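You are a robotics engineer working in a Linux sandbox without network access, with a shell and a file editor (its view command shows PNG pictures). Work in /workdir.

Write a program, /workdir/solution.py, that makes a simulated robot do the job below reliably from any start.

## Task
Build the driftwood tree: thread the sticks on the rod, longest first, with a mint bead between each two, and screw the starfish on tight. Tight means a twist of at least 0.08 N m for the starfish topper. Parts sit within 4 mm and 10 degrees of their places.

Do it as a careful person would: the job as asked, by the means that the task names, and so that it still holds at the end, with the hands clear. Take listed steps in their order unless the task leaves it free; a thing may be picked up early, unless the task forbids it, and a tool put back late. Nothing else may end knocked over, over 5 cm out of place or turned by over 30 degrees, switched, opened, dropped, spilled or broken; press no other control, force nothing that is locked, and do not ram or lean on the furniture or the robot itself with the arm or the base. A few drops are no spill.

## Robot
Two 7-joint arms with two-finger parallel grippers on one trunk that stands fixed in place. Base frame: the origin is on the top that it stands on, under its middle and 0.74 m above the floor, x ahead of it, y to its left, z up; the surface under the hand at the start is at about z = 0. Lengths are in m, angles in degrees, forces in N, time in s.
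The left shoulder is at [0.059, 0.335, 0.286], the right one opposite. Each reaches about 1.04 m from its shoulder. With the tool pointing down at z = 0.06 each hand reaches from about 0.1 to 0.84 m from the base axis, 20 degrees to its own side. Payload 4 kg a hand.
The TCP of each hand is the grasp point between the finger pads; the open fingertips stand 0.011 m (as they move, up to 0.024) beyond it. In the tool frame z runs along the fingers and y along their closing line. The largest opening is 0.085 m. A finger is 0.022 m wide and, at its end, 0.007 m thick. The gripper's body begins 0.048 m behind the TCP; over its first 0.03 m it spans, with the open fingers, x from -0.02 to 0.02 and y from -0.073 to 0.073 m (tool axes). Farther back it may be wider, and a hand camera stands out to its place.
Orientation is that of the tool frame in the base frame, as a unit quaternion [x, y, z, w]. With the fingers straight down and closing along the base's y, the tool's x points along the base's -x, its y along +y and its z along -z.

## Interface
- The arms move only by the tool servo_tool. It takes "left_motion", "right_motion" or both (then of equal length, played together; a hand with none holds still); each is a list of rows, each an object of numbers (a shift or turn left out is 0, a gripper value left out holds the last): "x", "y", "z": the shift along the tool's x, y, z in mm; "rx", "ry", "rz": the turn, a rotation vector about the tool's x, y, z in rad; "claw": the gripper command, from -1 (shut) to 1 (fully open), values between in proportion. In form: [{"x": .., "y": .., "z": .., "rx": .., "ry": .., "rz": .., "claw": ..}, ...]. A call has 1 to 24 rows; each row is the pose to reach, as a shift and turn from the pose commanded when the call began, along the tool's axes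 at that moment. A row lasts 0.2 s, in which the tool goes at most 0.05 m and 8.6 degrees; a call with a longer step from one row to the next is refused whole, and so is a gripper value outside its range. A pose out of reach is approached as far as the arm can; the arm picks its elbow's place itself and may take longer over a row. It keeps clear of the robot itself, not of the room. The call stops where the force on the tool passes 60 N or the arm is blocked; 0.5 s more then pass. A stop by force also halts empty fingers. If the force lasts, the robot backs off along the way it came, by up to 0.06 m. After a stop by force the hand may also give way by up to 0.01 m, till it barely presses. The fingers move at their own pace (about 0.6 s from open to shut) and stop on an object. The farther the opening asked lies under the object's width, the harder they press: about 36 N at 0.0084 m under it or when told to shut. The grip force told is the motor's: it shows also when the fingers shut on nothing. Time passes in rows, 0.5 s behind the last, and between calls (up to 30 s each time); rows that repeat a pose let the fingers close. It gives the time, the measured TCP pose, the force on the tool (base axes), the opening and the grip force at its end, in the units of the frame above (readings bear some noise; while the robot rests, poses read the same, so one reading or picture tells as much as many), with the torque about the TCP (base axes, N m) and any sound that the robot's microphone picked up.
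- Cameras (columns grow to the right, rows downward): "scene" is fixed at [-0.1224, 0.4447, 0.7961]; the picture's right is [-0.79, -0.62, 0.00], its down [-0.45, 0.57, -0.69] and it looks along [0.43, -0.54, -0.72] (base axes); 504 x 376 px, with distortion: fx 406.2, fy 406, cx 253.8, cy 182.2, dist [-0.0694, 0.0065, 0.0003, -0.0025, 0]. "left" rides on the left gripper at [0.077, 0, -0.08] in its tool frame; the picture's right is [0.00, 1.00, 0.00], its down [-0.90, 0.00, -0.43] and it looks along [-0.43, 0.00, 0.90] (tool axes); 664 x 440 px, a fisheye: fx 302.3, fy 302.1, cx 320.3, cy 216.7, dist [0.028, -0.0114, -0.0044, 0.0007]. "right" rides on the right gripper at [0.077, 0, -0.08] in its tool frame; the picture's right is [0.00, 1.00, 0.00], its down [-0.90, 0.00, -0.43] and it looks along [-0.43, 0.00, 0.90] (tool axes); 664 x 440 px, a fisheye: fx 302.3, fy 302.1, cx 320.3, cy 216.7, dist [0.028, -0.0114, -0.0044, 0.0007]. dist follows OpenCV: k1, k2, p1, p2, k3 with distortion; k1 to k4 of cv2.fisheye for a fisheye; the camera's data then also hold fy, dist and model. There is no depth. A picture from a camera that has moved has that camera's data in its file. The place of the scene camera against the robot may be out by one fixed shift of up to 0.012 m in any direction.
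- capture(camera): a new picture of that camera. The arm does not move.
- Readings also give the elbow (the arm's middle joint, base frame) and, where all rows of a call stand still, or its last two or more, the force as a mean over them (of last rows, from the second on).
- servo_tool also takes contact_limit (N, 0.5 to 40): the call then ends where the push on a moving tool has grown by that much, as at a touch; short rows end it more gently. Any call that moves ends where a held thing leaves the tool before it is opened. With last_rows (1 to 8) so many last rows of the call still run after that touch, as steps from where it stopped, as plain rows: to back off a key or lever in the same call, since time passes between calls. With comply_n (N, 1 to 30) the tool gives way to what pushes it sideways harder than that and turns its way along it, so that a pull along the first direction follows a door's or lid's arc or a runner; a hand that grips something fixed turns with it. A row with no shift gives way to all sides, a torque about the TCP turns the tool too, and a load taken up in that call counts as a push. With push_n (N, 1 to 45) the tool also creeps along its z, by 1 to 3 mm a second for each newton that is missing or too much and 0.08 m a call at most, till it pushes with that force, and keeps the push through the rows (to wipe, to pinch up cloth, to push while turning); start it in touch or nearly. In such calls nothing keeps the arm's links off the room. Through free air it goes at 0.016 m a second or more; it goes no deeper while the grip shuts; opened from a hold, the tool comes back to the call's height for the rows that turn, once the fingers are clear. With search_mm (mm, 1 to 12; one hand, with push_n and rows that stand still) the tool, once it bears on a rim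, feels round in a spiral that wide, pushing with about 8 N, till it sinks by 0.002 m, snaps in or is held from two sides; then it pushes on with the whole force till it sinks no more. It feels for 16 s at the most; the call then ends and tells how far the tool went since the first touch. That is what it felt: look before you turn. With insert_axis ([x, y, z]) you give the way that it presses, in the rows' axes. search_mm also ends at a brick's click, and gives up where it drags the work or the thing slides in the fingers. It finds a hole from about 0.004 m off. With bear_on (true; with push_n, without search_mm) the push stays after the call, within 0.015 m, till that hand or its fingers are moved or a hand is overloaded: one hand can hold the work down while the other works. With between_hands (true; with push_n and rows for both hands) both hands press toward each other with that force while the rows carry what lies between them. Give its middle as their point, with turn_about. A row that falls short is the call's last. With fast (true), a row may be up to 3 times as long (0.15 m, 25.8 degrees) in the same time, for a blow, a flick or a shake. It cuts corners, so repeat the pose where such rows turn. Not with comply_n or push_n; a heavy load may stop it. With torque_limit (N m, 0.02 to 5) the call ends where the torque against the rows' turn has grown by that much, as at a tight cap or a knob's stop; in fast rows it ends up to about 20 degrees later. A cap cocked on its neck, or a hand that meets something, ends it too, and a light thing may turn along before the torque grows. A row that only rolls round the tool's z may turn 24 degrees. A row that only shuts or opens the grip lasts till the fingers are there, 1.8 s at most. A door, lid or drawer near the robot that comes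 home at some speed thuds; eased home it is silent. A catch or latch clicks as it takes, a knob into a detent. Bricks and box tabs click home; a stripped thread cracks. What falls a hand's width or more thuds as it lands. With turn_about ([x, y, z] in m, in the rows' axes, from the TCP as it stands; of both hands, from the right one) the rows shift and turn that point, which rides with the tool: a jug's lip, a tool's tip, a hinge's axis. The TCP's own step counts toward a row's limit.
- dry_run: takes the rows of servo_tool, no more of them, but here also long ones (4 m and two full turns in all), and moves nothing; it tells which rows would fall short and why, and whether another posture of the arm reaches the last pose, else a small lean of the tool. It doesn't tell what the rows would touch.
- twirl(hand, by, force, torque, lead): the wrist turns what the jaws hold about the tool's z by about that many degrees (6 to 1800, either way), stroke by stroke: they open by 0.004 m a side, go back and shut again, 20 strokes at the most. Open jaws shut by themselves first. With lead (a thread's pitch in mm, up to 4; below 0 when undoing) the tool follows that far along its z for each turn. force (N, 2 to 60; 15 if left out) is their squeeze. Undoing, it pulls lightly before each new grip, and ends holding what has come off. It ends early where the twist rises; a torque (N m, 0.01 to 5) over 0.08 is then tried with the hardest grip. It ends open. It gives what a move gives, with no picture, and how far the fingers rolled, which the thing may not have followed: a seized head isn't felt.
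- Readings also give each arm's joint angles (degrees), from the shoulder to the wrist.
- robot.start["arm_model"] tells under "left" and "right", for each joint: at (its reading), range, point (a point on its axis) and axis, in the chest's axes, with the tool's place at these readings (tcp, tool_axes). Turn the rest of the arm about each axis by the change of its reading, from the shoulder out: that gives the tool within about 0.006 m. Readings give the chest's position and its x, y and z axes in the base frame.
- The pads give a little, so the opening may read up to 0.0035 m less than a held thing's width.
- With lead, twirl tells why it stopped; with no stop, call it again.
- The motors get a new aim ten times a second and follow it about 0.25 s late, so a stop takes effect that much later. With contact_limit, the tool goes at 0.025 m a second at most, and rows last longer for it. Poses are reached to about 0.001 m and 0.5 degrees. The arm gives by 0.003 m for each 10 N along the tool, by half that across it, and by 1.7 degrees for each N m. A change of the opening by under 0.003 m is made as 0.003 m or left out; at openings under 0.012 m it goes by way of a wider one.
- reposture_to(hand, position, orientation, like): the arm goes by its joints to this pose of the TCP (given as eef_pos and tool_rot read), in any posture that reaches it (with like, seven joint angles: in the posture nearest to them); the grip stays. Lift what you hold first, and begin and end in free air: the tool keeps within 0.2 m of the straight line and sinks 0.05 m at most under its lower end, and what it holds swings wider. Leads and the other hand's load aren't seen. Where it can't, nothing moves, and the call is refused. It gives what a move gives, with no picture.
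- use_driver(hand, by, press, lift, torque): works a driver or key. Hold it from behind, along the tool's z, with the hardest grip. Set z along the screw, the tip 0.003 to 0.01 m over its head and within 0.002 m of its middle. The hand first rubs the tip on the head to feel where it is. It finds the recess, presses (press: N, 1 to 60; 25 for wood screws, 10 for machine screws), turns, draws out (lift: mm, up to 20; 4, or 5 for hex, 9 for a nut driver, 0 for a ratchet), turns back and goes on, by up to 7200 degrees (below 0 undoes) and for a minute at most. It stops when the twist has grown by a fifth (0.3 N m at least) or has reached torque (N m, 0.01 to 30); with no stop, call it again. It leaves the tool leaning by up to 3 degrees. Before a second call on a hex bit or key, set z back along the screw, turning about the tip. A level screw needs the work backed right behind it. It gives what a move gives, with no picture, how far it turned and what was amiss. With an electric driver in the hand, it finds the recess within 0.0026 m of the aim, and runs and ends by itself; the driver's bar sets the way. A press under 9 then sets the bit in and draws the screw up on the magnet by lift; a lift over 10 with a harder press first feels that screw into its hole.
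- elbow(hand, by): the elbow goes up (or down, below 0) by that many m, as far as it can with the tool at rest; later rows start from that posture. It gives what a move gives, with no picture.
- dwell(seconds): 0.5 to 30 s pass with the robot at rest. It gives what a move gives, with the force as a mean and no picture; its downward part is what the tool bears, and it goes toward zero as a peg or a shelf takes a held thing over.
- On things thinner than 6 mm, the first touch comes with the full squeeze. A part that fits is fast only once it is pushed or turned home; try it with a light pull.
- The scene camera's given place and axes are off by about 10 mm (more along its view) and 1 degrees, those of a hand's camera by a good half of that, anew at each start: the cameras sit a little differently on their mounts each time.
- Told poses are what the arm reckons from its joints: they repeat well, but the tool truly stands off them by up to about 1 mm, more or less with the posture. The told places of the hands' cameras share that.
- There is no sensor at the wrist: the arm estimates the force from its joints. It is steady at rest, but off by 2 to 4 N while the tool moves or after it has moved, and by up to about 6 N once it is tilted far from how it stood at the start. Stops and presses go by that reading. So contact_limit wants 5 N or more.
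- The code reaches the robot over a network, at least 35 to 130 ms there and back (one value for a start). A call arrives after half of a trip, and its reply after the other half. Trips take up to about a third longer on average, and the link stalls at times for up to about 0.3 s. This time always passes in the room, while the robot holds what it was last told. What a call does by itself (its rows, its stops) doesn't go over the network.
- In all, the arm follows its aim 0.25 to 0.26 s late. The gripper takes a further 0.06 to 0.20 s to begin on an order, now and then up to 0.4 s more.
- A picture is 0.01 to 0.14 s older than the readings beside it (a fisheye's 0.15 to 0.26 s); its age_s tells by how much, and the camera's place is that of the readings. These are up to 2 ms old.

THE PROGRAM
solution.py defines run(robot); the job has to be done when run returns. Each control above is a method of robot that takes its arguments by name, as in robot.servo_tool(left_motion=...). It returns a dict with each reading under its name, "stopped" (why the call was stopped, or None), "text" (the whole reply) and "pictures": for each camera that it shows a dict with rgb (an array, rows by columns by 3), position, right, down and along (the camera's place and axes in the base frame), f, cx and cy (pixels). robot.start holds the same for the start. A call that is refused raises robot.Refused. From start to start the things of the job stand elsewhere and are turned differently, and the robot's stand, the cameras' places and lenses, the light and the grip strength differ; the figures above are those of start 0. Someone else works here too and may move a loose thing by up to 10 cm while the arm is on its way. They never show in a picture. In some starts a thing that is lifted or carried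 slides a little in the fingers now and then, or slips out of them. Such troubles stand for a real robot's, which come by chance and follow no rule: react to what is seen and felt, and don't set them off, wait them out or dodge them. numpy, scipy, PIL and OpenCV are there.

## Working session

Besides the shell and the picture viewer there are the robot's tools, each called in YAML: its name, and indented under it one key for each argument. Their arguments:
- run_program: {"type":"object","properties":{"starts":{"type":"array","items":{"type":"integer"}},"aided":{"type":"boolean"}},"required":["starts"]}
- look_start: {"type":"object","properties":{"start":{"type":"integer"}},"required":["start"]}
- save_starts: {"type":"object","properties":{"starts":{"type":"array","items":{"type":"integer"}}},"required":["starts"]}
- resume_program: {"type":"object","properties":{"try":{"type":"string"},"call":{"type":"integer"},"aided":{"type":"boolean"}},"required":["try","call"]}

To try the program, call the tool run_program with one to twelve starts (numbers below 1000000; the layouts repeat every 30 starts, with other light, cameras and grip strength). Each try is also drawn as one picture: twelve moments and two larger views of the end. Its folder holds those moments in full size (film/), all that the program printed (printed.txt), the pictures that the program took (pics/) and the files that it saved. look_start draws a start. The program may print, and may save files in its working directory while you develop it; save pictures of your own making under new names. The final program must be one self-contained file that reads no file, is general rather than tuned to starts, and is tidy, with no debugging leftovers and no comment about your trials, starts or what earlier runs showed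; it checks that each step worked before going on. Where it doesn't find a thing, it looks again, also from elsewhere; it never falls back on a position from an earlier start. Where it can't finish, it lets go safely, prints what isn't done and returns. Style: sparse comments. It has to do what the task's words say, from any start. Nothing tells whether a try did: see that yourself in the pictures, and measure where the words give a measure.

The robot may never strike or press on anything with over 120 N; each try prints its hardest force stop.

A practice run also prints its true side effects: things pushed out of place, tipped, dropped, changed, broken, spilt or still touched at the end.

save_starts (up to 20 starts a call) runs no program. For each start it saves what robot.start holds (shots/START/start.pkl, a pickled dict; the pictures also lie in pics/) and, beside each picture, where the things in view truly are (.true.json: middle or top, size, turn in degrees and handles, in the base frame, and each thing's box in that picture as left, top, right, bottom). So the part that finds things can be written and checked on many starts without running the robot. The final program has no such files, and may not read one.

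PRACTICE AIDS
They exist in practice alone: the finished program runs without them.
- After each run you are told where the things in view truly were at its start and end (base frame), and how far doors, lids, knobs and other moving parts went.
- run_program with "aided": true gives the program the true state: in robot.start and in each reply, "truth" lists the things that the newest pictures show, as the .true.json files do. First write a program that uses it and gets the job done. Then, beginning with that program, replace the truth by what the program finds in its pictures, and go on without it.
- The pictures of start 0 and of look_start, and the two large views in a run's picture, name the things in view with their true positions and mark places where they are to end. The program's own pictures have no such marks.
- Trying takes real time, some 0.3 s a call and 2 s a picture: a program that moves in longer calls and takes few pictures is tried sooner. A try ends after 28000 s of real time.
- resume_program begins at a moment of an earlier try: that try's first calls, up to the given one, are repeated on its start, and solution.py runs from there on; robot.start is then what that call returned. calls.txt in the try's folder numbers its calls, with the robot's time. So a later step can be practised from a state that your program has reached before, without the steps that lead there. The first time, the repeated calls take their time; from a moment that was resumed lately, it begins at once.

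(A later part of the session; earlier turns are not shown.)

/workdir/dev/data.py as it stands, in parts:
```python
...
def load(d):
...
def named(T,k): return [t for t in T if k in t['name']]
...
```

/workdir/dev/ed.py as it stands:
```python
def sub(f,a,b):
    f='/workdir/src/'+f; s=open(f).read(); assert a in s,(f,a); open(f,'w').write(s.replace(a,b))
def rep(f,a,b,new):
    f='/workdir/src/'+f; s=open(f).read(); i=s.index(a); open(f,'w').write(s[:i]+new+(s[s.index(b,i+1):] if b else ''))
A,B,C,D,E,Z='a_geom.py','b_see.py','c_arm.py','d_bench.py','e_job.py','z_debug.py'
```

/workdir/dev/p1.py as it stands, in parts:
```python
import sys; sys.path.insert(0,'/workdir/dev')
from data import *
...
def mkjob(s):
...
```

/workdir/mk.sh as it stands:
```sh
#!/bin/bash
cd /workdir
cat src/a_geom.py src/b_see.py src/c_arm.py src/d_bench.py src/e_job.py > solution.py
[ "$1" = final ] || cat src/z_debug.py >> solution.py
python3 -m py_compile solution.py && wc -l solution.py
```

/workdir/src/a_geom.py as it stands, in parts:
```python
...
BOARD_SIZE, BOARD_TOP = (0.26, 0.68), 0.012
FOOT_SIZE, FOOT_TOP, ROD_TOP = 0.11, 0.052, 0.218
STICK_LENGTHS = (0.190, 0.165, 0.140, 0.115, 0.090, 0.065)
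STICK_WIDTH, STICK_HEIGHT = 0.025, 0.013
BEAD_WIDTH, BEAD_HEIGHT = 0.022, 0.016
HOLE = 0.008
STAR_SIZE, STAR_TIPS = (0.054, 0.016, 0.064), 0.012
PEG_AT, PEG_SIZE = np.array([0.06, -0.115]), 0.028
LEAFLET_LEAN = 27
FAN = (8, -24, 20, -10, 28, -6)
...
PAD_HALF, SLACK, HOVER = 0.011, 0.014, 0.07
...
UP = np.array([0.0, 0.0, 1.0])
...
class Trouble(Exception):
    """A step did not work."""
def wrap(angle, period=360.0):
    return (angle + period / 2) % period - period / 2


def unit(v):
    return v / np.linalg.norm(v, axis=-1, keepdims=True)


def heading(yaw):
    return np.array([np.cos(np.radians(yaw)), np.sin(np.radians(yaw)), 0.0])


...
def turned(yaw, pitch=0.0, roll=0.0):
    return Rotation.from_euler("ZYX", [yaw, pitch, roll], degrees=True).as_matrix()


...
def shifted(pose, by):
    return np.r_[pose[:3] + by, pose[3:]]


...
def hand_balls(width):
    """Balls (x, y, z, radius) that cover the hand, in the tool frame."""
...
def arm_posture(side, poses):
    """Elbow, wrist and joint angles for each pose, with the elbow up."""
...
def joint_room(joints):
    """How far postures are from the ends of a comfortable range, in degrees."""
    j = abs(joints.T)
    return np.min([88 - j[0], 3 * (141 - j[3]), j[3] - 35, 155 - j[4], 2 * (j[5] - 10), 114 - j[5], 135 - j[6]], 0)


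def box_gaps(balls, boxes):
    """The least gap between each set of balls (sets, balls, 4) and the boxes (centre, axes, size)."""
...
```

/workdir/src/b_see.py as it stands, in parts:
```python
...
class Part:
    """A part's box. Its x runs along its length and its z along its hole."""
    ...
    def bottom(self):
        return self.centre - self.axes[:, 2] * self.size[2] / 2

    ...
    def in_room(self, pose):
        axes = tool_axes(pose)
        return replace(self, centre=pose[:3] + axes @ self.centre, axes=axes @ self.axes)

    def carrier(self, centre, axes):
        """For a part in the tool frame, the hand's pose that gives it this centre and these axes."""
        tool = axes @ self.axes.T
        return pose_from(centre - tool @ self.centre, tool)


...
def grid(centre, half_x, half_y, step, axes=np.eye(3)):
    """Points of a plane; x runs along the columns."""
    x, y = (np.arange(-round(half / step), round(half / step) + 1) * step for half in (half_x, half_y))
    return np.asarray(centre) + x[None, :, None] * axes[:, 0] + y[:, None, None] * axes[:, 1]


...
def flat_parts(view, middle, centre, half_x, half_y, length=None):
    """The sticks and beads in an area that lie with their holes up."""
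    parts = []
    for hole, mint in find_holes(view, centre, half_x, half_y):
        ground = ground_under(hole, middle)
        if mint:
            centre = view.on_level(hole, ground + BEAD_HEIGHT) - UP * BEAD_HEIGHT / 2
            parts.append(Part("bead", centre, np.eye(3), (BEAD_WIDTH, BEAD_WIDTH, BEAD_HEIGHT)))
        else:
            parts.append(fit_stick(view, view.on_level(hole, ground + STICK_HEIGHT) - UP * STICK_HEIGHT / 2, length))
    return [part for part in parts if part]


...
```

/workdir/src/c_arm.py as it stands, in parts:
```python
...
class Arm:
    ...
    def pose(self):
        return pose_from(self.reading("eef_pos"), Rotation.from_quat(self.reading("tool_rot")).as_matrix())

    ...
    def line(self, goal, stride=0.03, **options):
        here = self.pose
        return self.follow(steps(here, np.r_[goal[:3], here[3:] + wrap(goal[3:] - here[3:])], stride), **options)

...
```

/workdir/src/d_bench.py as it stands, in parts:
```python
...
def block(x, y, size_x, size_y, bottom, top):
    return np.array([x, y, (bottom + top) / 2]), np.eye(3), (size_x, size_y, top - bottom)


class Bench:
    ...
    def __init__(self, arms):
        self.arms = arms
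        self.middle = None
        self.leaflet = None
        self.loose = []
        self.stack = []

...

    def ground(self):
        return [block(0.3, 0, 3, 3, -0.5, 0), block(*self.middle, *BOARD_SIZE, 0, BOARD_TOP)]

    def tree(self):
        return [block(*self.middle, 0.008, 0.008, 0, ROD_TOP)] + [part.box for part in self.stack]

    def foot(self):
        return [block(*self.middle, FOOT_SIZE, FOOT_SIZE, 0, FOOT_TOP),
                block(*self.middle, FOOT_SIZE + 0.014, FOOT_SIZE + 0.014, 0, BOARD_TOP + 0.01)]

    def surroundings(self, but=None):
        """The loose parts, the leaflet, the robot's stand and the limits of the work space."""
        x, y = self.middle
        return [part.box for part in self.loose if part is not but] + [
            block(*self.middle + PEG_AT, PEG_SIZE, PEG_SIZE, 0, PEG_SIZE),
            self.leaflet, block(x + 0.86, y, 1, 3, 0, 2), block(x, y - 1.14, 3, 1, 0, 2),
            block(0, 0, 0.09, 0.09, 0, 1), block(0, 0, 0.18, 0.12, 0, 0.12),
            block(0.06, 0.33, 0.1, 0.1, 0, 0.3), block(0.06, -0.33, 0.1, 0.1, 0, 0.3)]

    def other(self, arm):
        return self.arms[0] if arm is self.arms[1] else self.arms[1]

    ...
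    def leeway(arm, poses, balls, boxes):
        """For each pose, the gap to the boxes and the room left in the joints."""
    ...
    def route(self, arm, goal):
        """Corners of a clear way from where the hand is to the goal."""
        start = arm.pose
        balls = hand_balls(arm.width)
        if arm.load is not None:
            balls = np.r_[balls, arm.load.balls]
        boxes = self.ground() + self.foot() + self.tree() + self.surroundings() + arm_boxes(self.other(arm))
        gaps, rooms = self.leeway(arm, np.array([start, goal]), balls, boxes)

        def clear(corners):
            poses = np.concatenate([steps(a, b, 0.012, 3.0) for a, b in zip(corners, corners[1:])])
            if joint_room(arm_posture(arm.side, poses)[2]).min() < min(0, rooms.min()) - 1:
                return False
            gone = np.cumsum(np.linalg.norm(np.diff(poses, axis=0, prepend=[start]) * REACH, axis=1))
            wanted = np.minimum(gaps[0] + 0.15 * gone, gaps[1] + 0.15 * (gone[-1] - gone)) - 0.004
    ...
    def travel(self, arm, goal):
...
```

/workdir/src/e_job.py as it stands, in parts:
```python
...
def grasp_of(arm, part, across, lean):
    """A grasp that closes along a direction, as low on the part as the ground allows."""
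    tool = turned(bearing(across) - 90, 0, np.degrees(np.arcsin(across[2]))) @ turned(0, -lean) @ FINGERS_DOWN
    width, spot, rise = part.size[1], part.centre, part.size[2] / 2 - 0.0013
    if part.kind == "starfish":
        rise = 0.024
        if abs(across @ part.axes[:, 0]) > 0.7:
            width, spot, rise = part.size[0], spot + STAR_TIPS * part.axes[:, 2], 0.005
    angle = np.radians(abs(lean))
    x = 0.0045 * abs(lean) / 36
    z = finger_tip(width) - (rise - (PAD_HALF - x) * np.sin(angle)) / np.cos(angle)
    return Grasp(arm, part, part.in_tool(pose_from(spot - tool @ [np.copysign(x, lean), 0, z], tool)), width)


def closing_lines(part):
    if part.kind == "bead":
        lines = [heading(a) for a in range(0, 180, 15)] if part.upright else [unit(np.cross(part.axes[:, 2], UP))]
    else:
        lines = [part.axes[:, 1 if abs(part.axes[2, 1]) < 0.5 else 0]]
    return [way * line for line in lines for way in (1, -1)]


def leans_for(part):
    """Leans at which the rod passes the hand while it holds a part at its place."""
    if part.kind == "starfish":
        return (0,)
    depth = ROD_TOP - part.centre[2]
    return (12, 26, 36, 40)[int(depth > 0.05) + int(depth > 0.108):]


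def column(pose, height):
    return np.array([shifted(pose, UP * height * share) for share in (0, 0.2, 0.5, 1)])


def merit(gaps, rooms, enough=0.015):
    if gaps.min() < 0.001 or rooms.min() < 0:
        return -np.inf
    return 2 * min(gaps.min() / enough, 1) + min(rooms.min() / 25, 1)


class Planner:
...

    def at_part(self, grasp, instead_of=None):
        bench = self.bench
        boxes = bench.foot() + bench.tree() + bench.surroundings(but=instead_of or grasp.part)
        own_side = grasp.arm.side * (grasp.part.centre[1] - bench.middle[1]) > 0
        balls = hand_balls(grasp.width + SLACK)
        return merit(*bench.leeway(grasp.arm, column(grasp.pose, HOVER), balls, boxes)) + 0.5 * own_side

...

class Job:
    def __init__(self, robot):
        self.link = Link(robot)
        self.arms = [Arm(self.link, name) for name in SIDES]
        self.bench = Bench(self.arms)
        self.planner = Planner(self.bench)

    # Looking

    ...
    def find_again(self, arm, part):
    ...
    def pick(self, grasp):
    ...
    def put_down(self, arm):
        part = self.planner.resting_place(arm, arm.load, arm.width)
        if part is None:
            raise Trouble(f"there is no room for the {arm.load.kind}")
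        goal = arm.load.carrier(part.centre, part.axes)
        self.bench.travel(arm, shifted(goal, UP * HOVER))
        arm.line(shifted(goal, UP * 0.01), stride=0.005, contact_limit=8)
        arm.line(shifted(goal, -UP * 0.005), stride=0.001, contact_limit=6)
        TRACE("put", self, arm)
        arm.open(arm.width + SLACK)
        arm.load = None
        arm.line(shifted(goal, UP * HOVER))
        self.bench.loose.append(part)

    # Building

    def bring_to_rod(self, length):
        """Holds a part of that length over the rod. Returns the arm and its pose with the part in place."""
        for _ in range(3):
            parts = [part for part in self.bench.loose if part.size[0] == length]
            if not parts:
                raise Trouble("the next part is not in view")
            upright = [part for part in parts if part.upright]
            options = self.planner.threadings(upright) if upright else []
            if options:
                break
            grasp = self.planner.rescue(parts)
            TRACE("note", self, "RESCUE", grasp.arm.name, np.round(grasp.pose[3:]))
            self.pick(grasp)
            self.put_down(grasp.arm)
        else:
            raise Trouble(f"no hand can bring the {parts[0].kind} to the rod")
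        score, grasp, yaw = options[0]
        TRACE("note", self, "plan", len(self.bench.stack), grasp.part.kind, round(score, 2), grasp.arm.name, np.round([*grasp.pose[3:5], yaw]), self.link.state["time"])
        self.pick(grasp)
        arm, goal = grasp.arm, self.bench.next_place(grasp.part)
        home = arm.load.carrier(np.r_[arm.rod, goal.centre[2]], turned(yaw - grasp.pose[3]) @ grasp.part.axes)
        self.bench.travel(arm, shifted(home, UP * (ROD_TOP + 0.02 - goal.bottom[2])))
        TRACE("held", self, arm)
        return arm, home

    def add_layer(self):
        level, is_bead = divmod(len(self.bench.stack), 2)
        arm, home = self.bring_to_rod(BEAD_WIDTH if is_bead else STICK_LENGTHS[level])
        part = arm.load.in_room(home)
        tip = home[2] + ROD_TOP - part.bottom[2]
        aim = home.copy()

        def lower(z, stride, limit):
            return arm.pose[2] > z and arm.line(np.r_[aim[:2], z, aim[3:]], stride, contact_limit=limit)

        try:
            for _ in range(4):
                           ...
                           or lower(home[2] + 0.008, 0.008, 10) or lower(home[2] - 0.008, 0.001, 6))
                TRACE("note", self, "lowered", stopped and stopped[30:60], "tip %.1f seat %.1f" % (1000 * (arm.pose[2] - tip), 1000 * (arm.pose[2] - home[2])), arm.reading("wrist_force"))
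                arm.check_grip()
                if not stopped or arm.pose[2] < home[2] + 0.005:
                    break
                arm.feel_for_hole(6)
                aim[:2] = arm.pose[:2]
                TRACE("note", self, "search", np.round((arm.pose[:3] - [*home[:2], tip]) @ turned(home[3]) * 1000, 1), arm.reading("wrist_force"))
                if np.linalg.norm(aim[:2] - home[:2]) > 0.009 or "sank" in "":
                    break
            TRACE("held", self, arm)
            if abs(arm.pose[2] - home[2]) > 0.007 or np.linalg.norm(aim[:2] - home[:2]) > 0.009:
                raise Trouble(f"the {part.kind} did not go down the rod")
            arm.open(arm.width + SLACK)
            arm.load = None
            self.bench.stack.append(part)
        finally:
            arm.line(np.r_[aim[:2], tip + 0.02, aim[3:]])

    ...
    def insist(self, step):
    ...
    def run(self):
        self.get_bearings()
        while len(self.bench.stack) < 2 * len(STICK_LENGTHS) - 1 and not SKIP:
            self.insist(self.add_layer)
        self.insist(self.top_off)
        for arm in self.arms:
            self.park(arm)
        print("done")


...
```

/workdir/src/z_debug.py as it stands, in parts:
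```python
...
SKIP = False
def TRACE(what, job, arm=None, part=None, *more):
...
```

View /workdir/view/a.png

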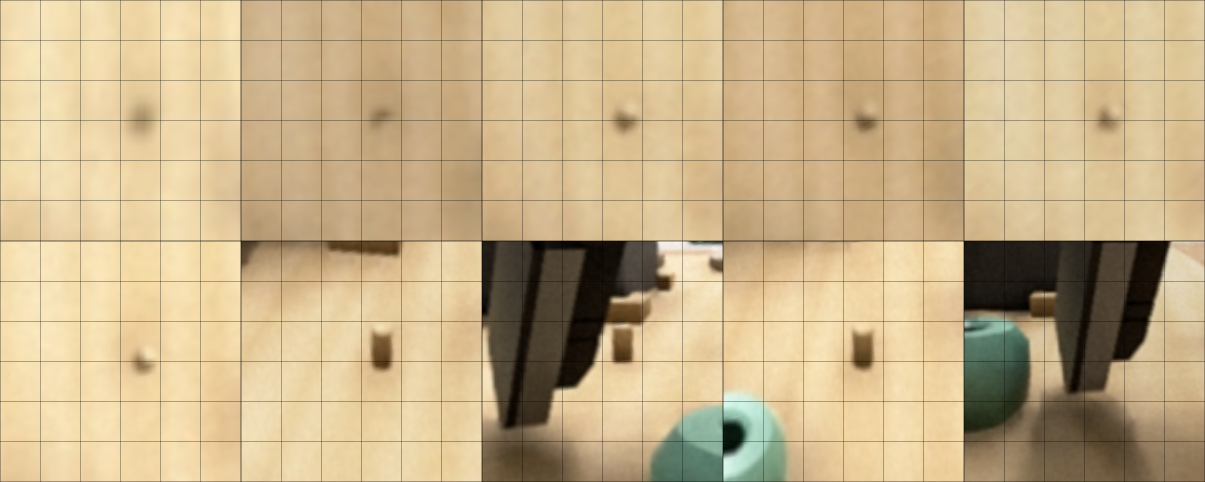

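```bash
cd /workdir && python3 - <<'E'
import sys; sys.path.insert(0,'/workdir/dev')
from ed import *
sub(A,"PEG_AT, PEG_SIZE = np.array([0.06, -0.115]), 0.028","PEG_AT, PEG_TOP = np.array([0.06, -0.115]), 0.02")
rep(D,"        self.stack = []","    def ground",'''        self.built = 0

    @property
    def places(self):
        """The parts of the finished tree, from the bottom up."""
        parts, seat = [], FOOT_TOP
        for length, fan in zip(STICK_LENGTHS, FAN):
            layers = [("bead", BEAD_SIZE), ("stick", (length, STICK_WIDTH, STICK_HEIGHT))]
            for kind, size in layers if parts else layers[1:]:
                parts.append(Part(kind, np.r_[self.middle, seat + size[2] / 2], turned(90 + fan), size))
                seat += size[2]
        return parts + [Part("starfish", np.r_[self.middle, ROD_TOP + STAR_SIZE[2] / 2], turned(90), STAR_SIZE)]

''')
rep(D,"    def tree(self)","    def foot",'''    def tree(self, finished=False):
        layers = self.places[:-1][:None if finished else self.built]
        return [block(*self.middle, 0.008, 0.008, 0, ROD_TOP)] + [
            (part.centre, part.axes, np.add(part.size, [0.008, 0.012, 0.004])) for part in layers]

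''')
sub(D,"PEG_SIZE, PEG_SIZE, 0, PEG_SIZE","0.008, 0.008, 0, PEG_TOP")
sub(A,"BEAD_WIDTH, BEAD_HEIGHT = 0.022, 0.016","BEAD_WIDTH, BEAD_HEIGHT = 0.022, 0.016\nBEAD_SIZE = (BEAD_WIDTH, BEAD_WIDTH, BEAD_HEIGHT)")
sub(B,"np.eye(3), (BEAD_WIDTH, BEAD_WIDTH, BEAD_HEIGHT))","np.eye(3), BEAD_SIZE)")
sub(E,"rise = 0.024","rise = 0.022")
rep(E,"    def at_part(","class Job",'''    def at_part(self, grasp, boxes):
        own_side = grasp.arm.side * (grasp.part.centre[1] - self.bench.middle[1]) > 0
        balls = hand_balls(grasp.width + SLACK)
        return merit(*self.bench.leeway(grasp.arm, column(grasp.pose, HOVER), balls, boxes)) + 0.5 * own_side

    def at_rod(self, goal, boxes):
        """For each arm and lean, how good the hand's headings are that set a part in its place."""
        scores = {}
        for arm, lean, across in itertools.product(self.bench.arms, leans_for(goal), closing_lines(goal)):
            grasp = grasp_of(arm, goal, across, lean)
            poses = column(grasp.pose, ROD_TOP + 0.02 - goal.bottom[2])
            score = merit(*self.bench.leeway(arm, poses, hand_balls(grasp.width + SLACK), boxes), enough=0.03)
            scores.setdefault((arm, lean), []).append((score - lean / 100, grasp.pose[3]))
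        return scores

    def threadings(self, part, endings, boxes):
        """Ways to bring an upright part onto the rod: merit, grasp and the hand's heading there."""
        for ((arm, lean), ends), across in itertools.product(endings.items(), closing_lines(part)):
            grasp = grasp_of(arm, part, across, lean)
            yaw = grasp.pose[3]
            score, end = max((score - abs(wrap(end - yaw)) / 300, end) for score, end in ends)
            score += self.at_part(grasp, boxes)
            if score > -np.inf:
                yield score, grasp, end

    def best_threading(self, parts, goal):
        bench = self.bench
        endings = self.at_rod(goal, bench.surroundings(but=parts[0]))
        options = [option for part in parts if part.upright
                   for option in self.threadings(part, endings, bench.obstacles(part, finished=goal.kind == "starfish"))]
        return max(options, key=lambda option: option[0], default=None)

    def resting_place(self, arm, held, width, instead_of=None):
        """The held part, stood upright where it can be taken for the rod, or None."""
        bench = self.bench
        boxes = bench.obstacles(instead_of, finished=held.kind == "starfish")
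        spots = grid([*bench.middle, BOARD_TOP + held.size[2] / 2], 0.1, 0.3, 0.02).reshape(-1, 3)
        options = []
        for yaw in range(0, 360, 15):
            balls = replace(held, centre=np.zeros(3), axes=turned(yaw)).balls + np.pad(spots, ((0, 0), (0, 1)))[:, None]
            poses = held.carrier(np.zeros(3), turned(yaw)) + np.pad(spots, ((0, 0), (0, 3)))
            free = box_gaps(balls, boxes)
            usable = (free > 0.008) & (joint_room(arm_posture(arm.side, poses)[2]) > 0)
            if usable.any():
                gaps, rooms = np.min([bench.leeway(arm, poses[usable] + [0, 0, lift, 0, 0, 0], hand_balls(width + SLACK), boxes)
                                      for lift in (0, HOVER)], 0)
                scores = np.min([free[usable] / 0.06, gaps / 0.02, rooms / 15], 0).clip(None, 1)
                options += [(score, spot, yaw) for score, spot in zip(scores, spots[usable]) if score > 0.1]
        np.random.default_rng(0).shuffle(options)
        endings = self.at_rod(next(place for place in bench.places[bench.built:] if place.size == held.size), [bench.leaflet])
        places = []
        for score, spot, yaw in sorted(options, key=lambda option: -option[0])[:400]:
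            part = replace(held, centre=spot, axes=turned(yaw))
            places += [(2 * score + option[0], part) for option in self.threadings(part, endings, boxes)]
            if len(places) > 80:
                break
        return max(places, key=lambda place: place[0])[1] if places else None

    def rescue(self, parts):
        """A grasp by which one of the parts can be stood somewhere handier."""
        options = []
        for arm, part, lean in itertools.product(self.bench.arms, parts, range(-50, 51, 5)):
            for grasp in (grasp_of(arm, part, across, lean) for across in closing_lines(part)):
                slant = np.degrees(np.arccos(np.clip(-grasp.held.axes[2, 2], -1, 1)))
                if slant <= 66:
                    score = self.at_part(grasp, self.bench.obstacles(part))
                    options.append((score - (slant / 45) ** 3 - abs(lean) / 100, grasp))
        for score, grasp in sorted(options, key=lambda option: -option[0])[:10]:
            if score > -np.inf and self.resting_place(grasp.arm, grasp.held, grasp.width, grasp.part):
                return grasp
        raise Trouble(f"no hand can get at the {parts[0].kind}")


''')
sub(D,'''    def other(self, arm):''','''    def obstacles(self, but=None, finished=False):
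        return self.foot() + self.tree(finished) + self.surroundings(but)

    def other(self, arm):''')
sub(D,"self.ground() + self.foot() + self.tree() + self.surroundings() + ","self.ground() + self.obstacles() + ")
rep(E,"    def bring_to_rod(","        part = arm.load.in_room(home)",'''    def make_handy(self, goal):
        """Plans how a part gets to its place; if need be, it is first stood somewhere else."""
        for _ in range(3):
            parts = [part for part in self.bench.loose if part.size == goal.size]
            if not parts:
                raise Trouble(f"the next {goal.kind} is not in view")
            plan = self.planner.best_threading(parts, goal)
            if plan:
                return plan
            grasp = self.planner.rescue(parts)
            TRACE("note", self, "RESCUE", goal.kind, grasp.arm.name, np.round(grasp.pose[3:]))
            self.pick(grasp)
            self.put_down(grasp.arm)
        raise Trouble(f"no hand can bring the {goal.kind} to the rod")

    def bring_to_rod(self):
        """Holds the next part over the rod. Returns the arm and its pose with the part in place."""
        goal = self.bench.places[self.bench.built]
        score, grasp, yaw = self.make_handy(goal)
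        TRACE("note", self, "PLAN", self.bench.built, grasp.part.kind, round(score, 2), grasp.arm.name, np.round([*grasp.pose[3:5], yaw]), self.link.state["time"])
        arm, axes = grasp.arm, turned(yaw - grasp.pose[3]) @ grasp.part.axes
        self.pick(grasp)
        home = arm.load.carrier(np.r_[arm.rod, goal.centre[2]], axes)
        self.bench.travel(arm, shifted(home, UP * (ROD_TOP + 0.02 - goal.bottom[2])))
        TRACE("held", self, arm)
        return arm, home

    def add_layer(self):
        arm, home = self.bring_to_rod()
''')
sub(E,"self.bench.stack.append(part)","self.bench.built += 1")
sub(E,' or "sank" in ""','')
sub(E,"        while len(self.bench.stack) < 2 * len(STICK_LENGTHS) - 1 and not SKIP:",'''        self.insist(lambda: self.make_handy(self.bench.places[-1]))
        if SKIP: self.bench.built = 11
        while self.bench.built < len(self.bench.places) - 1:''')
sub(E,'''        self.bench.loose.append(part)

    # Building''','''        self.bench.loose.append(part)
        self.find_again(arm, part)

    # Building''')
E
cat > dev/p2.py <<'E'
from p1 import *
import time,sys
for s in map(int,sys.argv[1:]):
    job,T=mkjob(s); b=job.bench; P=job.planner; out=[]; t0=time.time()
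    st=named(T,'starfish')[0]
    if st['tilt']>20:
        p=[p for p in b.loose if p.kind=='starfish'][0]; y=wrap(st['yaw']-90,180)+90; p.axes=turned(y,0,st['tilt'])
    for n,k in enumerate([11]+list(range(12))):
        goal=b.places[k]
        for attempt in range(2):
            parts=[p for p in b.loose if p.size==goal.size]
            o=P.best_threading(parts,goal)
            if o: break
            try:
                g=P.rescue(parts); q=P.resting_place(g.arm,g.held,g.width,g.part); b.loose.remove(g.part); b.loose.append(q)
                out.append('[R%d %s %s -> %s %s]'%(k,g.arm.name[0],np.round(g.pose[3:]),np.round((q.centre[:2]-b.middle)*1000),np.round(g.held.carrier(q.centre,q.axes)[3:])))
            except Trouble as e: out.append('FAIL%d'%k); break
        if n==0: continue
        if o:
            sc,g,yaw=o; p=g.part
            if attempt or k==11 or sc<4: out.append('%d:%s%d/%d>%d(%.1f)'%(k,g.arm.name[0],g.pose[3]%360,round(g.pose[4]),round(yaw)%360,sc))
        else: p=parts[0]
        b.loose.remove(p); b.built+=1
    print(s,b.middle,' '.join(out),round(time.time()-t0,1))
E
cd dev && python3 p2.py $(seq 0 29)
```

```text
0 [ 0.27 -0.02] 0:l92/36>98(3.4) 11:l144/0>90(4.8) 2.4
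1 [0.27 0.03] 11:l108/0>90(6.3) 2.4
2 [0.27 0.08] [R6 r [-87. -20.   0.] -> [ 80. 300.] [-105.  -20.    0.]] 6:l255/26>260(6.0) 11:r267/0>270(6.5) 3.5
3 [ 0.32 -0.02] 11:r176/0>270(6.2) 2.3
4 [0.27 0.03] 11:r195/0>270(6.2) 2.4
5 [0.27 0.03] [R11 r [-177.   30.    0.] -> [ 100. -140.] [90. 30.  0.]] 11:r270/0>270(6.5) 3.6
6 [0.27 0.03] 11:r173/0>270(5.0) 2.5
7 [0.27 0.03] 11:r144/0>270(5.7) 2.5
8 [0.32 0.03] 11:l213/0>90(6.1) 2.4
9 [ 0.27 -0.02] FAIL11 FAIL11 2.6
10 [0.27 0.03] 11:r185/0>270(4.7) 2.3
11 [ 0.27 -0.07] [R11 r [-83.  -5.   0.] -> [ 100. -140.] [-90.  -5.   0.]] 11:r270/0>270(6.4) 3.0
12 [ 0.37 -0.07] 11:r177/0>270(6.2) 2.2
13 [ 0.27 -0.02] [R0 l [87. 15.  0.] -> [ 20. 300.] [105.  15.  -0.]] 0:r105/36>278(4.6) 11:r158/0>270(4.4) 3.3
14 [0.37 0.03] 11:r253/0>270(6.4) 2.3
15 [0.27 0.03] [R2 l [111.  -0.   0.] -> [-100. -140.] [-180.   -0.    0.]] 2:l180/36>246(5.4) [R6 r [-125.   -5.    0.] -> [ 20. 280.] [-135.   -5.    0.]] 6:l225/26>260(6.1) 11:r279/0>270(6.5) 5.6
16 [0.27 0.08] [R6 r [-87. -20.   0.] -> [100. 280.] [-90. -20.   0.]] 6:l90/26>80(6.1) 11:l226/0>90(5.1) 3.2
17 [0.32 0.03] 11:r252/0>270(5.2) 2.3
18 [0.27 0.03] [R11 r [-10.  -5.   0.] -> [ 100. -140.] [120.  50.  -0.]] 11:r210/0>270(6.3) 3.1
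19 [ 0.27 -0.07] 11:r199/0>270(6.1) 2.3
20 [0.32 0.03] [R11 r [169. -10.   0.] -> [ 40. 300.] [-60. -63.  -0.]] 11:l210/0>90(5.7) 2.5
21 [0.27 0.03] [R11 r [-75.  -5.   0.] -> [ 100. -140.] [-90.  -5.  -0.]] 11:r270/0>270(6.5) 3.1
22 [0.32 0.08] [R11 r [-106.   -0.    0.] -> [ 100. -140.] [90. -0.  0.]] [R6 r [-81.  -0.   0.] -> [-60. 200.] [-120.   -0.    0.]] 6:l240/36>260(6.1) 11:r270/0>270(6.5) 4.4
23 [0.27 0.08] [R6 r [-87. -20.   0.] -> [100. 280.] [-90. -20.   0.]] 6:l90/26>80(6.1) 11:r244/0>270(6.4) 3.2
24 [ 0.32 -0.02] 11:r218/0>270(5.3) 2.3
25 [0.27 0.03] [R11 r [-91.  -0.   0.] -> [ 100. -140.] [90. -0.  0.]] [R6 r [-121.   -5.    0.] -> [ 20. 280.] [-135.   -5.    0.]] 6:l225/26>260(6.1) 11:r270/0>270(6.5) 4.6
26 [0.32 0.03] 11:r209/0>270(5.7) 2.4
27 [0.37 0.13] [R11 r [-101.   -5.    0.] -> [ 100. -140.] [-90.  -5.   0.]] 11:r270/0>270(6.5) 3.2
28 [0.27 0.03] [R11 r [176.  -0.   0.] -> [100.  80.] [150.  -0.   0.]] 11:l149/0>90(6.3) 3.2
29 [0.27 0.08] [R6 r [-87. -20.   0.] -> [100. 280.] [-90. -20.   0.]] 6:l90/26>80(6.1) 11:r256/0>270(6.4) 3.3
```

```bash
cd /workdir && python3 - <<'E'
import sys; sys.path.insert(0,'/workdir/dev')
from ed import *
rep(E,"def closing_lines","def leans_for",'''def closing_lines(part, by_tips=False):
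    if part.kind == "bead":
        lines = [heading(a) for a in range(0, 180, 15)] if part.upright else [unit(np.cross(part.axes[:, 2], UP))]
    else:
        lines = part.axes.T[:2] if by_tips and part.kind == "starfish" else part.axes.T[1:2]
    return [way * line for line in lines for way in (1, -1) if abs(line[2]) < 0.6]


''')
sub(E,'''for across in closing_lines(part)):
                slant''','''for across in closing_lines(part, by_tips=True)):
                slant''')
sub(E,"- abs(lean) / 100, grasp))","- abs(lean) / 100 - 40 * grasp.width, grasp))")
E
cd dev && python3 p2.py 5 9 11 18 20 21 27 28 && cd .. && ./mk.sh
```

```text
5 [0.27 0.03] [R11 r [-87.  -5.   0.] -> [ 100. -140.] [180.  -5.   0.]] 11:r270/0>270(6.5) 3.7
9 [ 0.27 -0.02] [R11 r [176.  -0.   0.] -> [ 100. -160.] [180.  -0.   0.]] 11:r270/0>270(6.5) 3.6
11 [ 0.27 -0.07] [R11 r [-83.  -5.   0.] -> [ 100. -140.] [-90.  -5.   0.]] 11:r270/0>270(6.4) 3.3
18 [0.27 0.03] [R11 r [-10.  -5.   0.] -> [ 100. -140.] [120.  50.  -0.]] 11:r210/0>270(6.3) 3.3
20 [0.32 0.03] [R11 r [169. -10.   0.] -> [ 40. 300.] [-60. -63.  -0.]] 11:l210/0>90(5.7) 2.9
21 [0.27 0.03] [R11 r [-75.  -5.   0.] -> [ 100. -140.] [-90.  -5.  -0.]] 11:r270/0>270(6.5) 3.5
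27 [0.37 0.13] [R11 r [-101.   -5.    0.] -> [ 100. -140.] [-90.  -5.   0.]] 11:r270/0>270(6.5) 3.5
28 [0.27 0.03] [R11 r [176.  -0.   0.] -> [100.  80.] [150.  -0.   0.]] 11:l149/0>90(6.3) 3.5
1268 solution.py
```

run_program:
  starts: [61,69,78,75]
  aided: true

```text
start 61: the program ran to its end; ended at 203 s after 111 calls; force stops 0; side effects: none; picture: runs/018_start61/film.png
truly, at the start (base frame, m): driftwood stick middle [0.243, 0.245, 0.019], turned -88.0 degrees; mint barrel bead middle [0.308, -0.155, 0.02], turned -90.0 degrees; driftwood stick middle [0.187, -0.185, 0.019], turned -92.0 degrees; mint barrel bead middle [0.308, -0.21, 0.02], turned -90.0 degrees; driftwood stick middle [0.359, 0.235, 0.019], turned -93.0 degrees; mint barrel bead middle [0.308, -0.265, 0.02], turned -90.0 degrees; driftwood stick middle [0.183, 0.23, 0.019], turned -87.0 degrees; mint barrel bead middle [0.376, -0.167, 0.02], turned -179.0 degrees; driftwood stick middle [0.248, -0.205, 0.019], turned -86.0 degrees; mint barrel bead middle [0.363, -0.24, 0.02], turned -90.0 degrees; driftwood stick middle [0.301, 0.18, 0.019], turned -93.0 degrees; starfish topper middle [0.382, 0.032, 0.044], turned -72.0 degrees; driftwood tree leaflet middle [0.536, 0.041, 0.133], turned -90.0 degrees; slate tree foot middle [0.268, 0.03, 0.115], turned -90.0 degrees; driftwood project board middle [0.268, 0.03, 0.011], turned -90.0 degrees
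truly, at the end (base frame, m): driftwood stick middle [0.27, 0.245, 0.024], turned -81.0 degrees; mint barrel bead middle [0.308, -0.155, 0.02], turned -90.0 degrees; driftwood stick middle [0.187, -0.185, 0.019], turned -92.0 degrees; mint barrel bead middle [0.308, -0.21, 0.02], turned -90.0 degrees; driftwood stick middle [0.359, 0.235, 0.019], turned -93.0 degrees; mint barrel bead middle [0.308, -0.265, 0.02], turned -90.0 degrees; driftwood stick middle [0.183, 0.23, 0.019], turned -87.0 degrees; mint barrel bead middle [0.376, -0.167, 0.02], turned -179.0 degrees; driftwood stick middle [0.248, -0.205, 0.019], turned -86.0 degrees; mint barrel bead middle [0.363, -0.24, 0.02], turned -90.0 degrees; driftwood stick middle [0.302, 0.18, 0.019], turned -91.0 degrees; starfish topper middle [0.382, 0.032, 0.044], turned -72.0 degrees; slate tree foot middle [0.268, 0.03, 0.115], turned -90.0 degrees; driftwood project board middle [0.268, 0.03, 0.011], turned -90.0 degrees; driftwood tree leaflet middle [0.536, 0.041, 0.133], turned -90.0 degrees
<run_path>.Trouble: the stick is not between the fingers

start 69: the program ran to its end; ended at 484 s after 234 calls; force stops 0; side effects: none; picture: runs/018_start69/film.png
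truly, at the start (base frame, m): driftwood stick middle [0.243, 0.195, 0.019], turned -88.0 degrees; mint barrel bead middle [0.308, -0.205, 0.02], turned -90.0 degrees; driftwood stick middle [0.187, -0.235, 0.019], turned -92.0 degrees; mint barrel bead middle [0.316, -0.265, 0.02], turned -173.0 degrees; driftwood stick middle [0.359, 0.185, 0.019], turned -93.0 degrees; mint barrel bead middle [0.308, -0.315, 0.02], turned -90.0 degrees; driftwood stick middle [0.183, 0.18, 0.019], turned -87.0 degrees; mint barrel bead middle [0.367, -0.24, 0.02], turned 127.0 degrees; driftwood stick middle [0.248, -0.255, 0.019], turned -86.0 degrees; mint barrel bead middle [0.363, -0.29, 0.02], turned -90.0 degrees; driftwood stick middle [0.301, 0.13, 0.019], turned -93.0 degrees; starfish topper middle [0.351, -0.069, 0.044], turned -94.0 degrees; driftwood tree leaflet middle [0.513, -0.036, 0.133], turned -91.0 degrees; slate tree foot middle [0.268, -0.02, 0.115], turned -90.0 degrees; driftwood project board middle [0.268, -0.02, 0.011], turned -90.0 degrees
truly, at the end (base frame, m): driftwood stick middle [0.268, -0.021, 0.059], turned -83.0 degrees; mint barrel bead middle [0.268, -0.02, 0.188], turned -89.0 degrees; driftwood stick middle [0.266, -0.019, 0.087], turned -116.0 degrees; mint barrel bead middle [0.268, -0.019, 0.131], turned -173.0 degrees; driftwood stick middle [0.266, -0.02, 0.116], turned 109.0 degrees; driftwood stick middle [0.268, -0.021, 0.145], turned -101.0 degrees; driftwood stick middle [0.268, -0.02, 0.174], turned -63.0 degrees; mint barrel bead middle [0.268, -0.019, 0.073], turned -93.0 degrees; driftwood stick middle [0.269, -0.02, 0.203], turned -95.0 degrees; starfish topper middle [0.367, -0.178, 0.044], turned -90.0 degrees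; slate tree foot middle [0.268, -0.02, 0.115], turned -90.0 degrees; driftwood project board middle [0.268, -0.02, 0.011], turned -90.0 degrees; driftwood tree leaflet middle [0.513, -0.036, 0.133], turned -91.0 degrees
TypeError: Job.bring_to_rod() takes 1 positional argument but 2 were given

start 78: the program ran to its end; ended at 124 s after 65 calls; force stops 0; side effects: none; picture: runs/018_start78/film.png
truly, at the start (base frame, m): driftwood stick middle [0.243, 0.245, 0.019], turned -88.0 degrees; mint barrel bead middle [0.308, -0.155, 0.02], turned -90.0 degrees; driftwood stick middle [0.187, -0.185, 0.019], turned -92.0 degrees; mint barrel bead middle [0.308, -0.21, 0.02], turned -90.0 degrees; driftwood stick middle [0.349, 0.227, 0.019], turned -90.0 degrees; mint barrel bead middle [0.308, -0.265, 0.02], turned -90.0 degrees; driftwood stick middle [0.183, 0.23, 0.019], turned -87.0 degrees; mint barrel bead middle [0.363, -0.18, 0.02], turned -90.0 degrees; driftwood stick middle [0.257, -0.196, 0.019], turned -106.0 degrees; mint barrel bead middle [0.363, -0.24, 0.02], turned -90.0 degrees; driftwood stick middle [0.301, 0.18, 0.019], turned -93.0 degrees; starfish topper middle [0.427, 0.076, 0.027], turned -100.0 degrees; driftwood tree leaflet middle [0.528, 0.03, 0.133], turned -90.0 degrees; slate tree foot middle [0.268, 0.03, 0.115], turned -90.0 degrees; driftwood project board middle [0.268, 0.03, 0.011], turned -90.0 degrees
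truly, at the end (base frame, m): driftwood stick middle [0.243, 0.245, 0.019], turned -88.0 degrees; mint barrel bead middle [0.308, -0.155, 0.02], turned -90.0 degrees; driftwood stick middle [0.187, -0.185, 0.019], turned -92.0 degrees; mint barrel bead middle [0.308, -0.21, 0.02], turned -90.0 degrees; driftwood stick middle [0.349, 0.227, 0.019], turned -90.0 degrees; mint barrel bead middle [0.308, -0.265, 0.02], turned -90.0 degrees; driftwood stick middle [0.183, 0.23, 0.019], turned -87.0 degrees; mint barrel bead middle [0.363, -0.18, 0.02], turned -90.0 degrees; driftwood stick middle [0.257, -0.196, 0.019], turned -106.0 degrees; mint barrel bead middle [0.363, -0.24, 0.02], turned -90.0 degrees; driftwood stick middle [0.301, 0.18, 0.019], turned -93.0 degrees; starfish topper middle [0.427, 0.076, 0.027], turned -100.0 degrees; slate tree foot middle [0.268, 0.03, 0.115], turned -90.0 degrees; driftwood project board middle [0.268, 0.03, 0.011], turned -90.0 degrees; driftwood tree leaflet middle [0.528, 0.03, 0.133], turned -90.0 degrees
<run_path>.Trouble: no hand can get at the starfish

start 75: the program ran to its end; ended at 591 s after 272 calls; force stops 0; side effects: none; picture: runs/018_start75/film.png
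truly, at the start (base frame, m): driftwood stick middle [0.243, 0.245, 0.019], turned -88.0 degrees; mint barrel bead middle [0.308, -0.155, 0.02], turned -90.0 degrees; driftwood stick middle [0.173, -0.171, 0.019], turned -69.0 degrees; mint barrel bead middle [0.308, -0.21, 0.02], turned -90.0 degrees; driftwood stick middle [0.359, 0.235, 0.019], turned -93.0 degrees; mint barrel bead middle [0.308, -0.265, 0.02], turned -90.0 degrees; driftwood stick middle [0.163, 0.228, 0.019], turned 55.0 degrees; mint barrel bead middle [0.363, -0.18, 0.02], turned -90.0 degrees; driftwood stick middle [0.248, -0.205, 0.019], turned -86.0 degrees; mint barrel bead middle [0.363, -0.24, 0.02], turned -90.0 degrees; driftwood stick middle [0.301, 0.18, 0.019], turned -93.0 degrees; starfish topper middle [0.382, -0.125, 0.044], turned -81.0 degrees; driftwood tree leaflet middle [0.526, 0.03, 0.133], turned -91.0 degrees; slate tree foot middle [0.268, 0.03, 0.115], turned -90.0 degrees; driftwood project board middle [0.268, 0.03, 0.011], turned -90.0 degrees
truly, at the end (base frame, m): driftwood stick middle [0.268, 0.03, 0.059], turned -83.0 degrees; driftwood stick middle [0.266, 0.03, 0.087], turned -116.0 degrees; driftwood stick middle [0.267, 0.029, 0.116], turned 110.0 degrees; driftwood stick middle [0.267, 0.03, 0.145], turned 79.0 degrees; mint barrel bead middle [0.268, 0.031, 0.188], turned -75.0 degrees; driftwood stick middle [0.267, 0.03, 0.174], turned -63.0 degrees; driftwood stick middle [0.267, 0.031, 0.203], turned -95.0 degrees; starfish topper middle [0.382, -0.125, 0.044], turned -81.0 degrees; slate tree foot middle [0.268, 0.03, 0.115], turned -90.0 degrees; driftwood project board middle [0.268, 0.03, 0.011], turned -90.0 degrees; driftwood tree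 leaflet middle [0.526, 0.03, 0.133], turned -91.0 degrees
TypeError: Job.bring_to_rod() takes 1 positional argument but 2 were given
```

```bash
cd /workdir; cat > dev/o.sh <<'E'
#!/bin/bash
# o.sh run pattern
for d in /workdir/runs/$1*; do echo "== $(basename $d)"; grep -v '^  File\|^    [a-z^~r_]' $d/out.txt | grep -E "${2:-.}" | sed 's/the force on the tool changed/F/; s/true-est//; s/ [tT]he force on the tool change//' | cut -c1-${3:-200}; done
E
chmod +x dev/o.sh; dev/o.sh 018_start61; dev/o.sh 018_start78 | head -4; dev/o.sh 018_start69 | grep -v found
```

```text
== 018_start61
  #25 stock bea22(41,-183) bea22(41,-238) bea22(109,-195) bea22(96,-268) bea22(41,-293) sta54(114,2) sti65(33,149) sti90(-19,-233) sti115(-84,200) sti140(90,205) sti165(-78,-213) sti190(-25,214)
  #25 PLAN 0 stick 4.62 left [93. 36. 98.] 42.5
  #28 found:  [-0.5  0.   0.5] yaw -2 tilt 0
  #34 held:  [-0.   0.9  0.5] yaw -2 tilt 1
   #35 heard: thud
  #35 TROUBLE the left hand was stopped: stopped in row 5 (left hand): the held thing left the tool; the commanded pose is now the measured one
  #43 stock bea22(41,-183) bea22(109,-195) bea22(41,-238) bea22(96,-268) bea22(41,-294) sta54(115,2) sti65(34,150) sti90(-18,-233) sti115(-84,200) sti140(90,205) sti165(-78,-213) sti190(0,215)
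  #43 PLAN 0 stick 4.79 left [100.  36.  98.] 81.2
  #47 found:  [-6.6 -3.9  5.5] yaw 1 tilt 147
  #52 TROUBLE the stick is not between the fingers
  #60 stock bea22(41,-183) bea22(109,-195) bea22(41,-238) bea22(41,-293) sta54(115,2) sti90(-18,-233) sti115(-84,199) sti140(90,205) sti165(-79,-213) sti190(-1,216)
  #60 PLAN 0 stick 4.83 left [100.  36.  98.] 110.9
  #64 found:  [-7.1 -4.1  5.5] yaw 1 tilt 147
  #69 TROUBLE the stick is not between the fingers
  #77 stock bea22(41,-183) bea22(109,-195) bea22(96,-268) bea22(40,-239) bea22(40,-294) sta54(115,2) sti90(-19,-234) sti115(-84,199) sti140(90,208) sti165(-78,-213) sti190(-1,221)
  #77 PLAN 0 stick 5.37 left [100.  36.  98.] 144.2
  #81 found:  [-7.  -4.2  5.5] yaw 1 tilt 147
  #86 TROUBLE the stick is not between the fingers
  #94 stock bea22(41,-183) bea22(41,-238) bea22(109,-195) bea22(96,-268) bea22(41,-293) sta54(115,2) sti90(-18,-233) sti115(-85,199) sti140(90,205) sti140(34,149) sti165(-78,-213) sti190(-1,215)
  #94 RESCUE stick left [100.  25.   0.]
  #98 found:  [-5.7 -4.   5.5] yaw 0 tilt 147
  #103 TROUBLE the stick is not between the fingers
  #111 stock bea22(41,-183) bea22(109,-195) bea22(41,-238) bea22(96,-269) bea22(41,-293) sta54(115,2) sti90(-18,-234) sti115(-84,199) sti115(34,150) sti140(90,205) sti165(-79,-214) sti190(-1,216)
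CRASH Traceback (most recent call last):
    Job(robot).run()
                ~~~~~~~~~~~~~~~~~^^
                        ~~~~~~~~~~~~~~~^^^^^^
<run_path>.Trouble: the stick is not between the fingers
== 018_start78
  #25 stock bea22(93,-208) bea22(38,-238) bea22(38,-183) bea22(93,-268) bea22(38,-293) sta54(153,44,T57) sti65(33,149) sti90(-12,-224) sti115(-84,199) sti140(80,196) sti165(-80,-213) sti190(-24,214)
  #25 TROUBLE no hand can get at the starfish
  #33 stock bea22(38,-182) bea22(93,-208) bea22(38,-237) bea22(93,-267) bea22(38,-292) sta54(157,45,T55) sti65(33,149) sti90(-12,-224) sti115(-84,199) sti140(80,196) sti165(-80,-213) sti190(-24,214)
== 018_start69
  #25 stock bea22(41,-184) bea22(99,-219) bea22(48,-244) bea22(95,-269) bea22(40,-294) sta54(83,-49) sti65(33,149) sti90(-19,-234) sti115(-84,199) sti140(90,204) sti165(-78,-214) sti190(-24,214)
  #25 RESCUE starfish right [177.  -0.   0.]
  #29 star misfit 0.08
  #35 held:  [-0.4 -0.2 -0.3] yaw 0 tilt 0
  #38 put:  [-0.8  0.3 -0.3] yaw 0 tilt 1
  #41 star misfit 0.05
  #41 PLAN 0 stick 4.32 left [93. 36. 98.] 83.2
  #51 held:  [-0.5  0.6 -0.4] yaw -1 tilt 1
  #52 held:  [-0.   0.9 -0.7] yaw -2 tilt 1
  #56 lowered  F tip -165.5 seat 0.5 [-1.5 -1.2  1.1]
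  #56 held:  [-0.7  0.5  0. ] yaw -2 tilt 1
  #58 PLAN 1 bead 6.07 right [120.  36. 120.] 120.6
  #70 held:  [ 0.7 -0.6  0.4] yaw - tilt 1
  #71 held:  [ 0.7 -0.2  0.7] yaw - tilt 1
  #75 lowered : tip -153.0 seat -0.0 [1.2 0.  0.7]
  #75 held:  [ 1.2 -0.5 -0. ] yaw - tilt 1
  #77 PLAN 2 stick 4.69 right [ -90.   36. -114.] 162.2
  #87 held:  [ 1.6 -0.5  0.5] yaw -2 tilt 0
  #88 held:  [ 1.7 -1.4  0.7] yaw -1 tilt 0
  #90 lowered  F tip -0.1 seat 136.9 [-1.8  2.3  1.8]
   #91 the right tool went since the first touch: [-0.0002, 0.0014, -0.0109]
   #91 stopped in row 3 (right hand): it sank and bears again, or is held from two sides; the commanded pose is now the measured one
  #91 search [ -0.8  -0.5 -11.1] [-1.3  1.5  2.3]
  #94 lowered : tip -137.2 seat -0.2 [0.5 0.  1.8]
  #94 held:  [ 0.8 -1.1  0.7] yaw -2 tilt 0
  #96 PLAN 3 bead 6.14 right [120.  36. 120.] 201.5
  #105 held:  [ 1.1 -0.9  0.3] yaw - tilt 1
  #106 held:  [ 1.  -0.4  1. ] yaw - tilt 1
  #110 lowered  F tip -124.6 seat -0.6 [-0.3 -0.6  2.7]
  #110 held:  [ 1.2 -0.6  0.6] yaw - tilt 1
  #112 PLAN 4 stick 5.12 left [-92.  26. 110.] 234.5
  #124 held:  [ 0.1 -0.7  0.2] yaw -1 tilt 1
  #126 held:  [ 0.3  1.5 -0. ] yaw -1 tilt 0
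  #130 lowered  F tip -108.1 seat -0.1 [-0.6 -1.9  3.6]
  #130 held:  [ 0.5  2.3 -0.4] yaw -1 tilt 0
  #132 PLAN 5 bead 6.02 right [150.  26. 150.] 278.0
  #142 held:  [ 0.1 -0.5  0.4] yaw - tilt 0
  #143 held:  [-0.1  0.5 -0.5] yaw - tilt 0
  #145 lowered : tip -10.9 seat 84.1 [-0.1  2.2  1.9]
   #146 the right tool went since the first touch: [-0.0008, 0.0013, -0.0712]
  #146 search [  0.7  -0.5 -81.8] [ 1.5 -0.2  0.5]
  #148 lowered : tip -95.2 seat -0.2 [-0.3  0.2  2. ]
  #148 held:  [-0.5 -0.3  0.2] yaw - tilt 0
  #150 PLAN 6 stick 4.49 right [ -87.   26. -100.] 319.9
  #159 held:  [ 2.  -0.3 -0.1] yaw -1 tilt 0
  #160 held:  [1.1 0.4 0.9] yaw -1 tilt 1
  #162 lowered  F tip -0.2 seat 78.8 [-1.5 -0.2  0.9]
   #163 the right tool went since the first touch: [0.0001, 0.0006, -0.0686]
  #163 search [ -1.2  -0.  -79.9] [-0.8  0.   2.7]
  #164 lowered  F tip -79.9 seat -0.9 [-0.7 -0.1  2.3]
  #164 held:  [1.2 0.1 0.3] yaw -1 tilt 1
  #166 PLAN 7 bead 6.24 right [105.  26. 105.] 356.2
  #176 held:  [ 0.  -0.5 -0.5] yaw - tilt 0
  #177 held:  [ 0.8 -0.1  0.3] yaw - tilt 0
  #181 lowered : tip -66.3 seat -0.3 [-0.5 -0.6  1.1]
  #181 held:  [0.4 0.3 0.3] yaw - tilt 0
  #183 PLAN 8 stick 5.02 left [ 95.  12. 118.] 387.9
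  #194 held:  [-0.2  0.6 -0.3] yaw 0 tilt 0
  #195 held:  [-0.6  0.7 -0.3] yaw -1 tilt 0
  #199 lowered  F tip -50.5 seat -0.5 [ 0.5 -2.   1.7]
  #199 held:  [-0.7  0.3  0. ] yaw -1 tilt 0
  #201 PLAN 9 bead 6.38 right [-180.   12. -180.] 424.3
  #211 held:  [-0.5 -0.1 -0.2] yaw - tilt 0
  #212 held:  [0.1 0.2 0.4] yaw - tilt 0
  #216 lowered : tip -37.8 seat -0.8 [-1.   0.3  1.5]
  #216 held:  [ 0.1  0.7 -0.2] yaw - tilt 0
  #218 PLAN 10 stick 5.79 right [-94.  12. -96.] 455.6
  #227 held:  [ 1.1 -0.5 -0.5] yaw 1 tilt 1
  #228 held:  [ 0.6  0.  -0.2] yaw 1 tilt 0
  #230 lowered : tip -10.2 seat 10.8 [-0.6  2.1 -1.4]
   #231 the right tool went since the first touch: [0.001, 0.0009, -0.0108]
   #231 stopped in row 3 (right hand): it sank and bears again, or is held from two sides; the commanded pose is now the measured one
  #231 search [ -1.2   0.7 -21. ] [-1.   1.8  2.2]
  #232 lowered  F tip -21.0 seat 0.0 [-0.5  1.4  2.3]
  #232 held:  [ 0.5  0.2 -0.5] yaw 1 tilt 1
CRASH Traceback (most recent call last):
    Job(robot).run()
                ~~~~~~~~~~~~~~~~~^^^^^^^^^^^^^^
TypeError: Job.bring_to_rod() takes 1 positional argument but 2 were given
```

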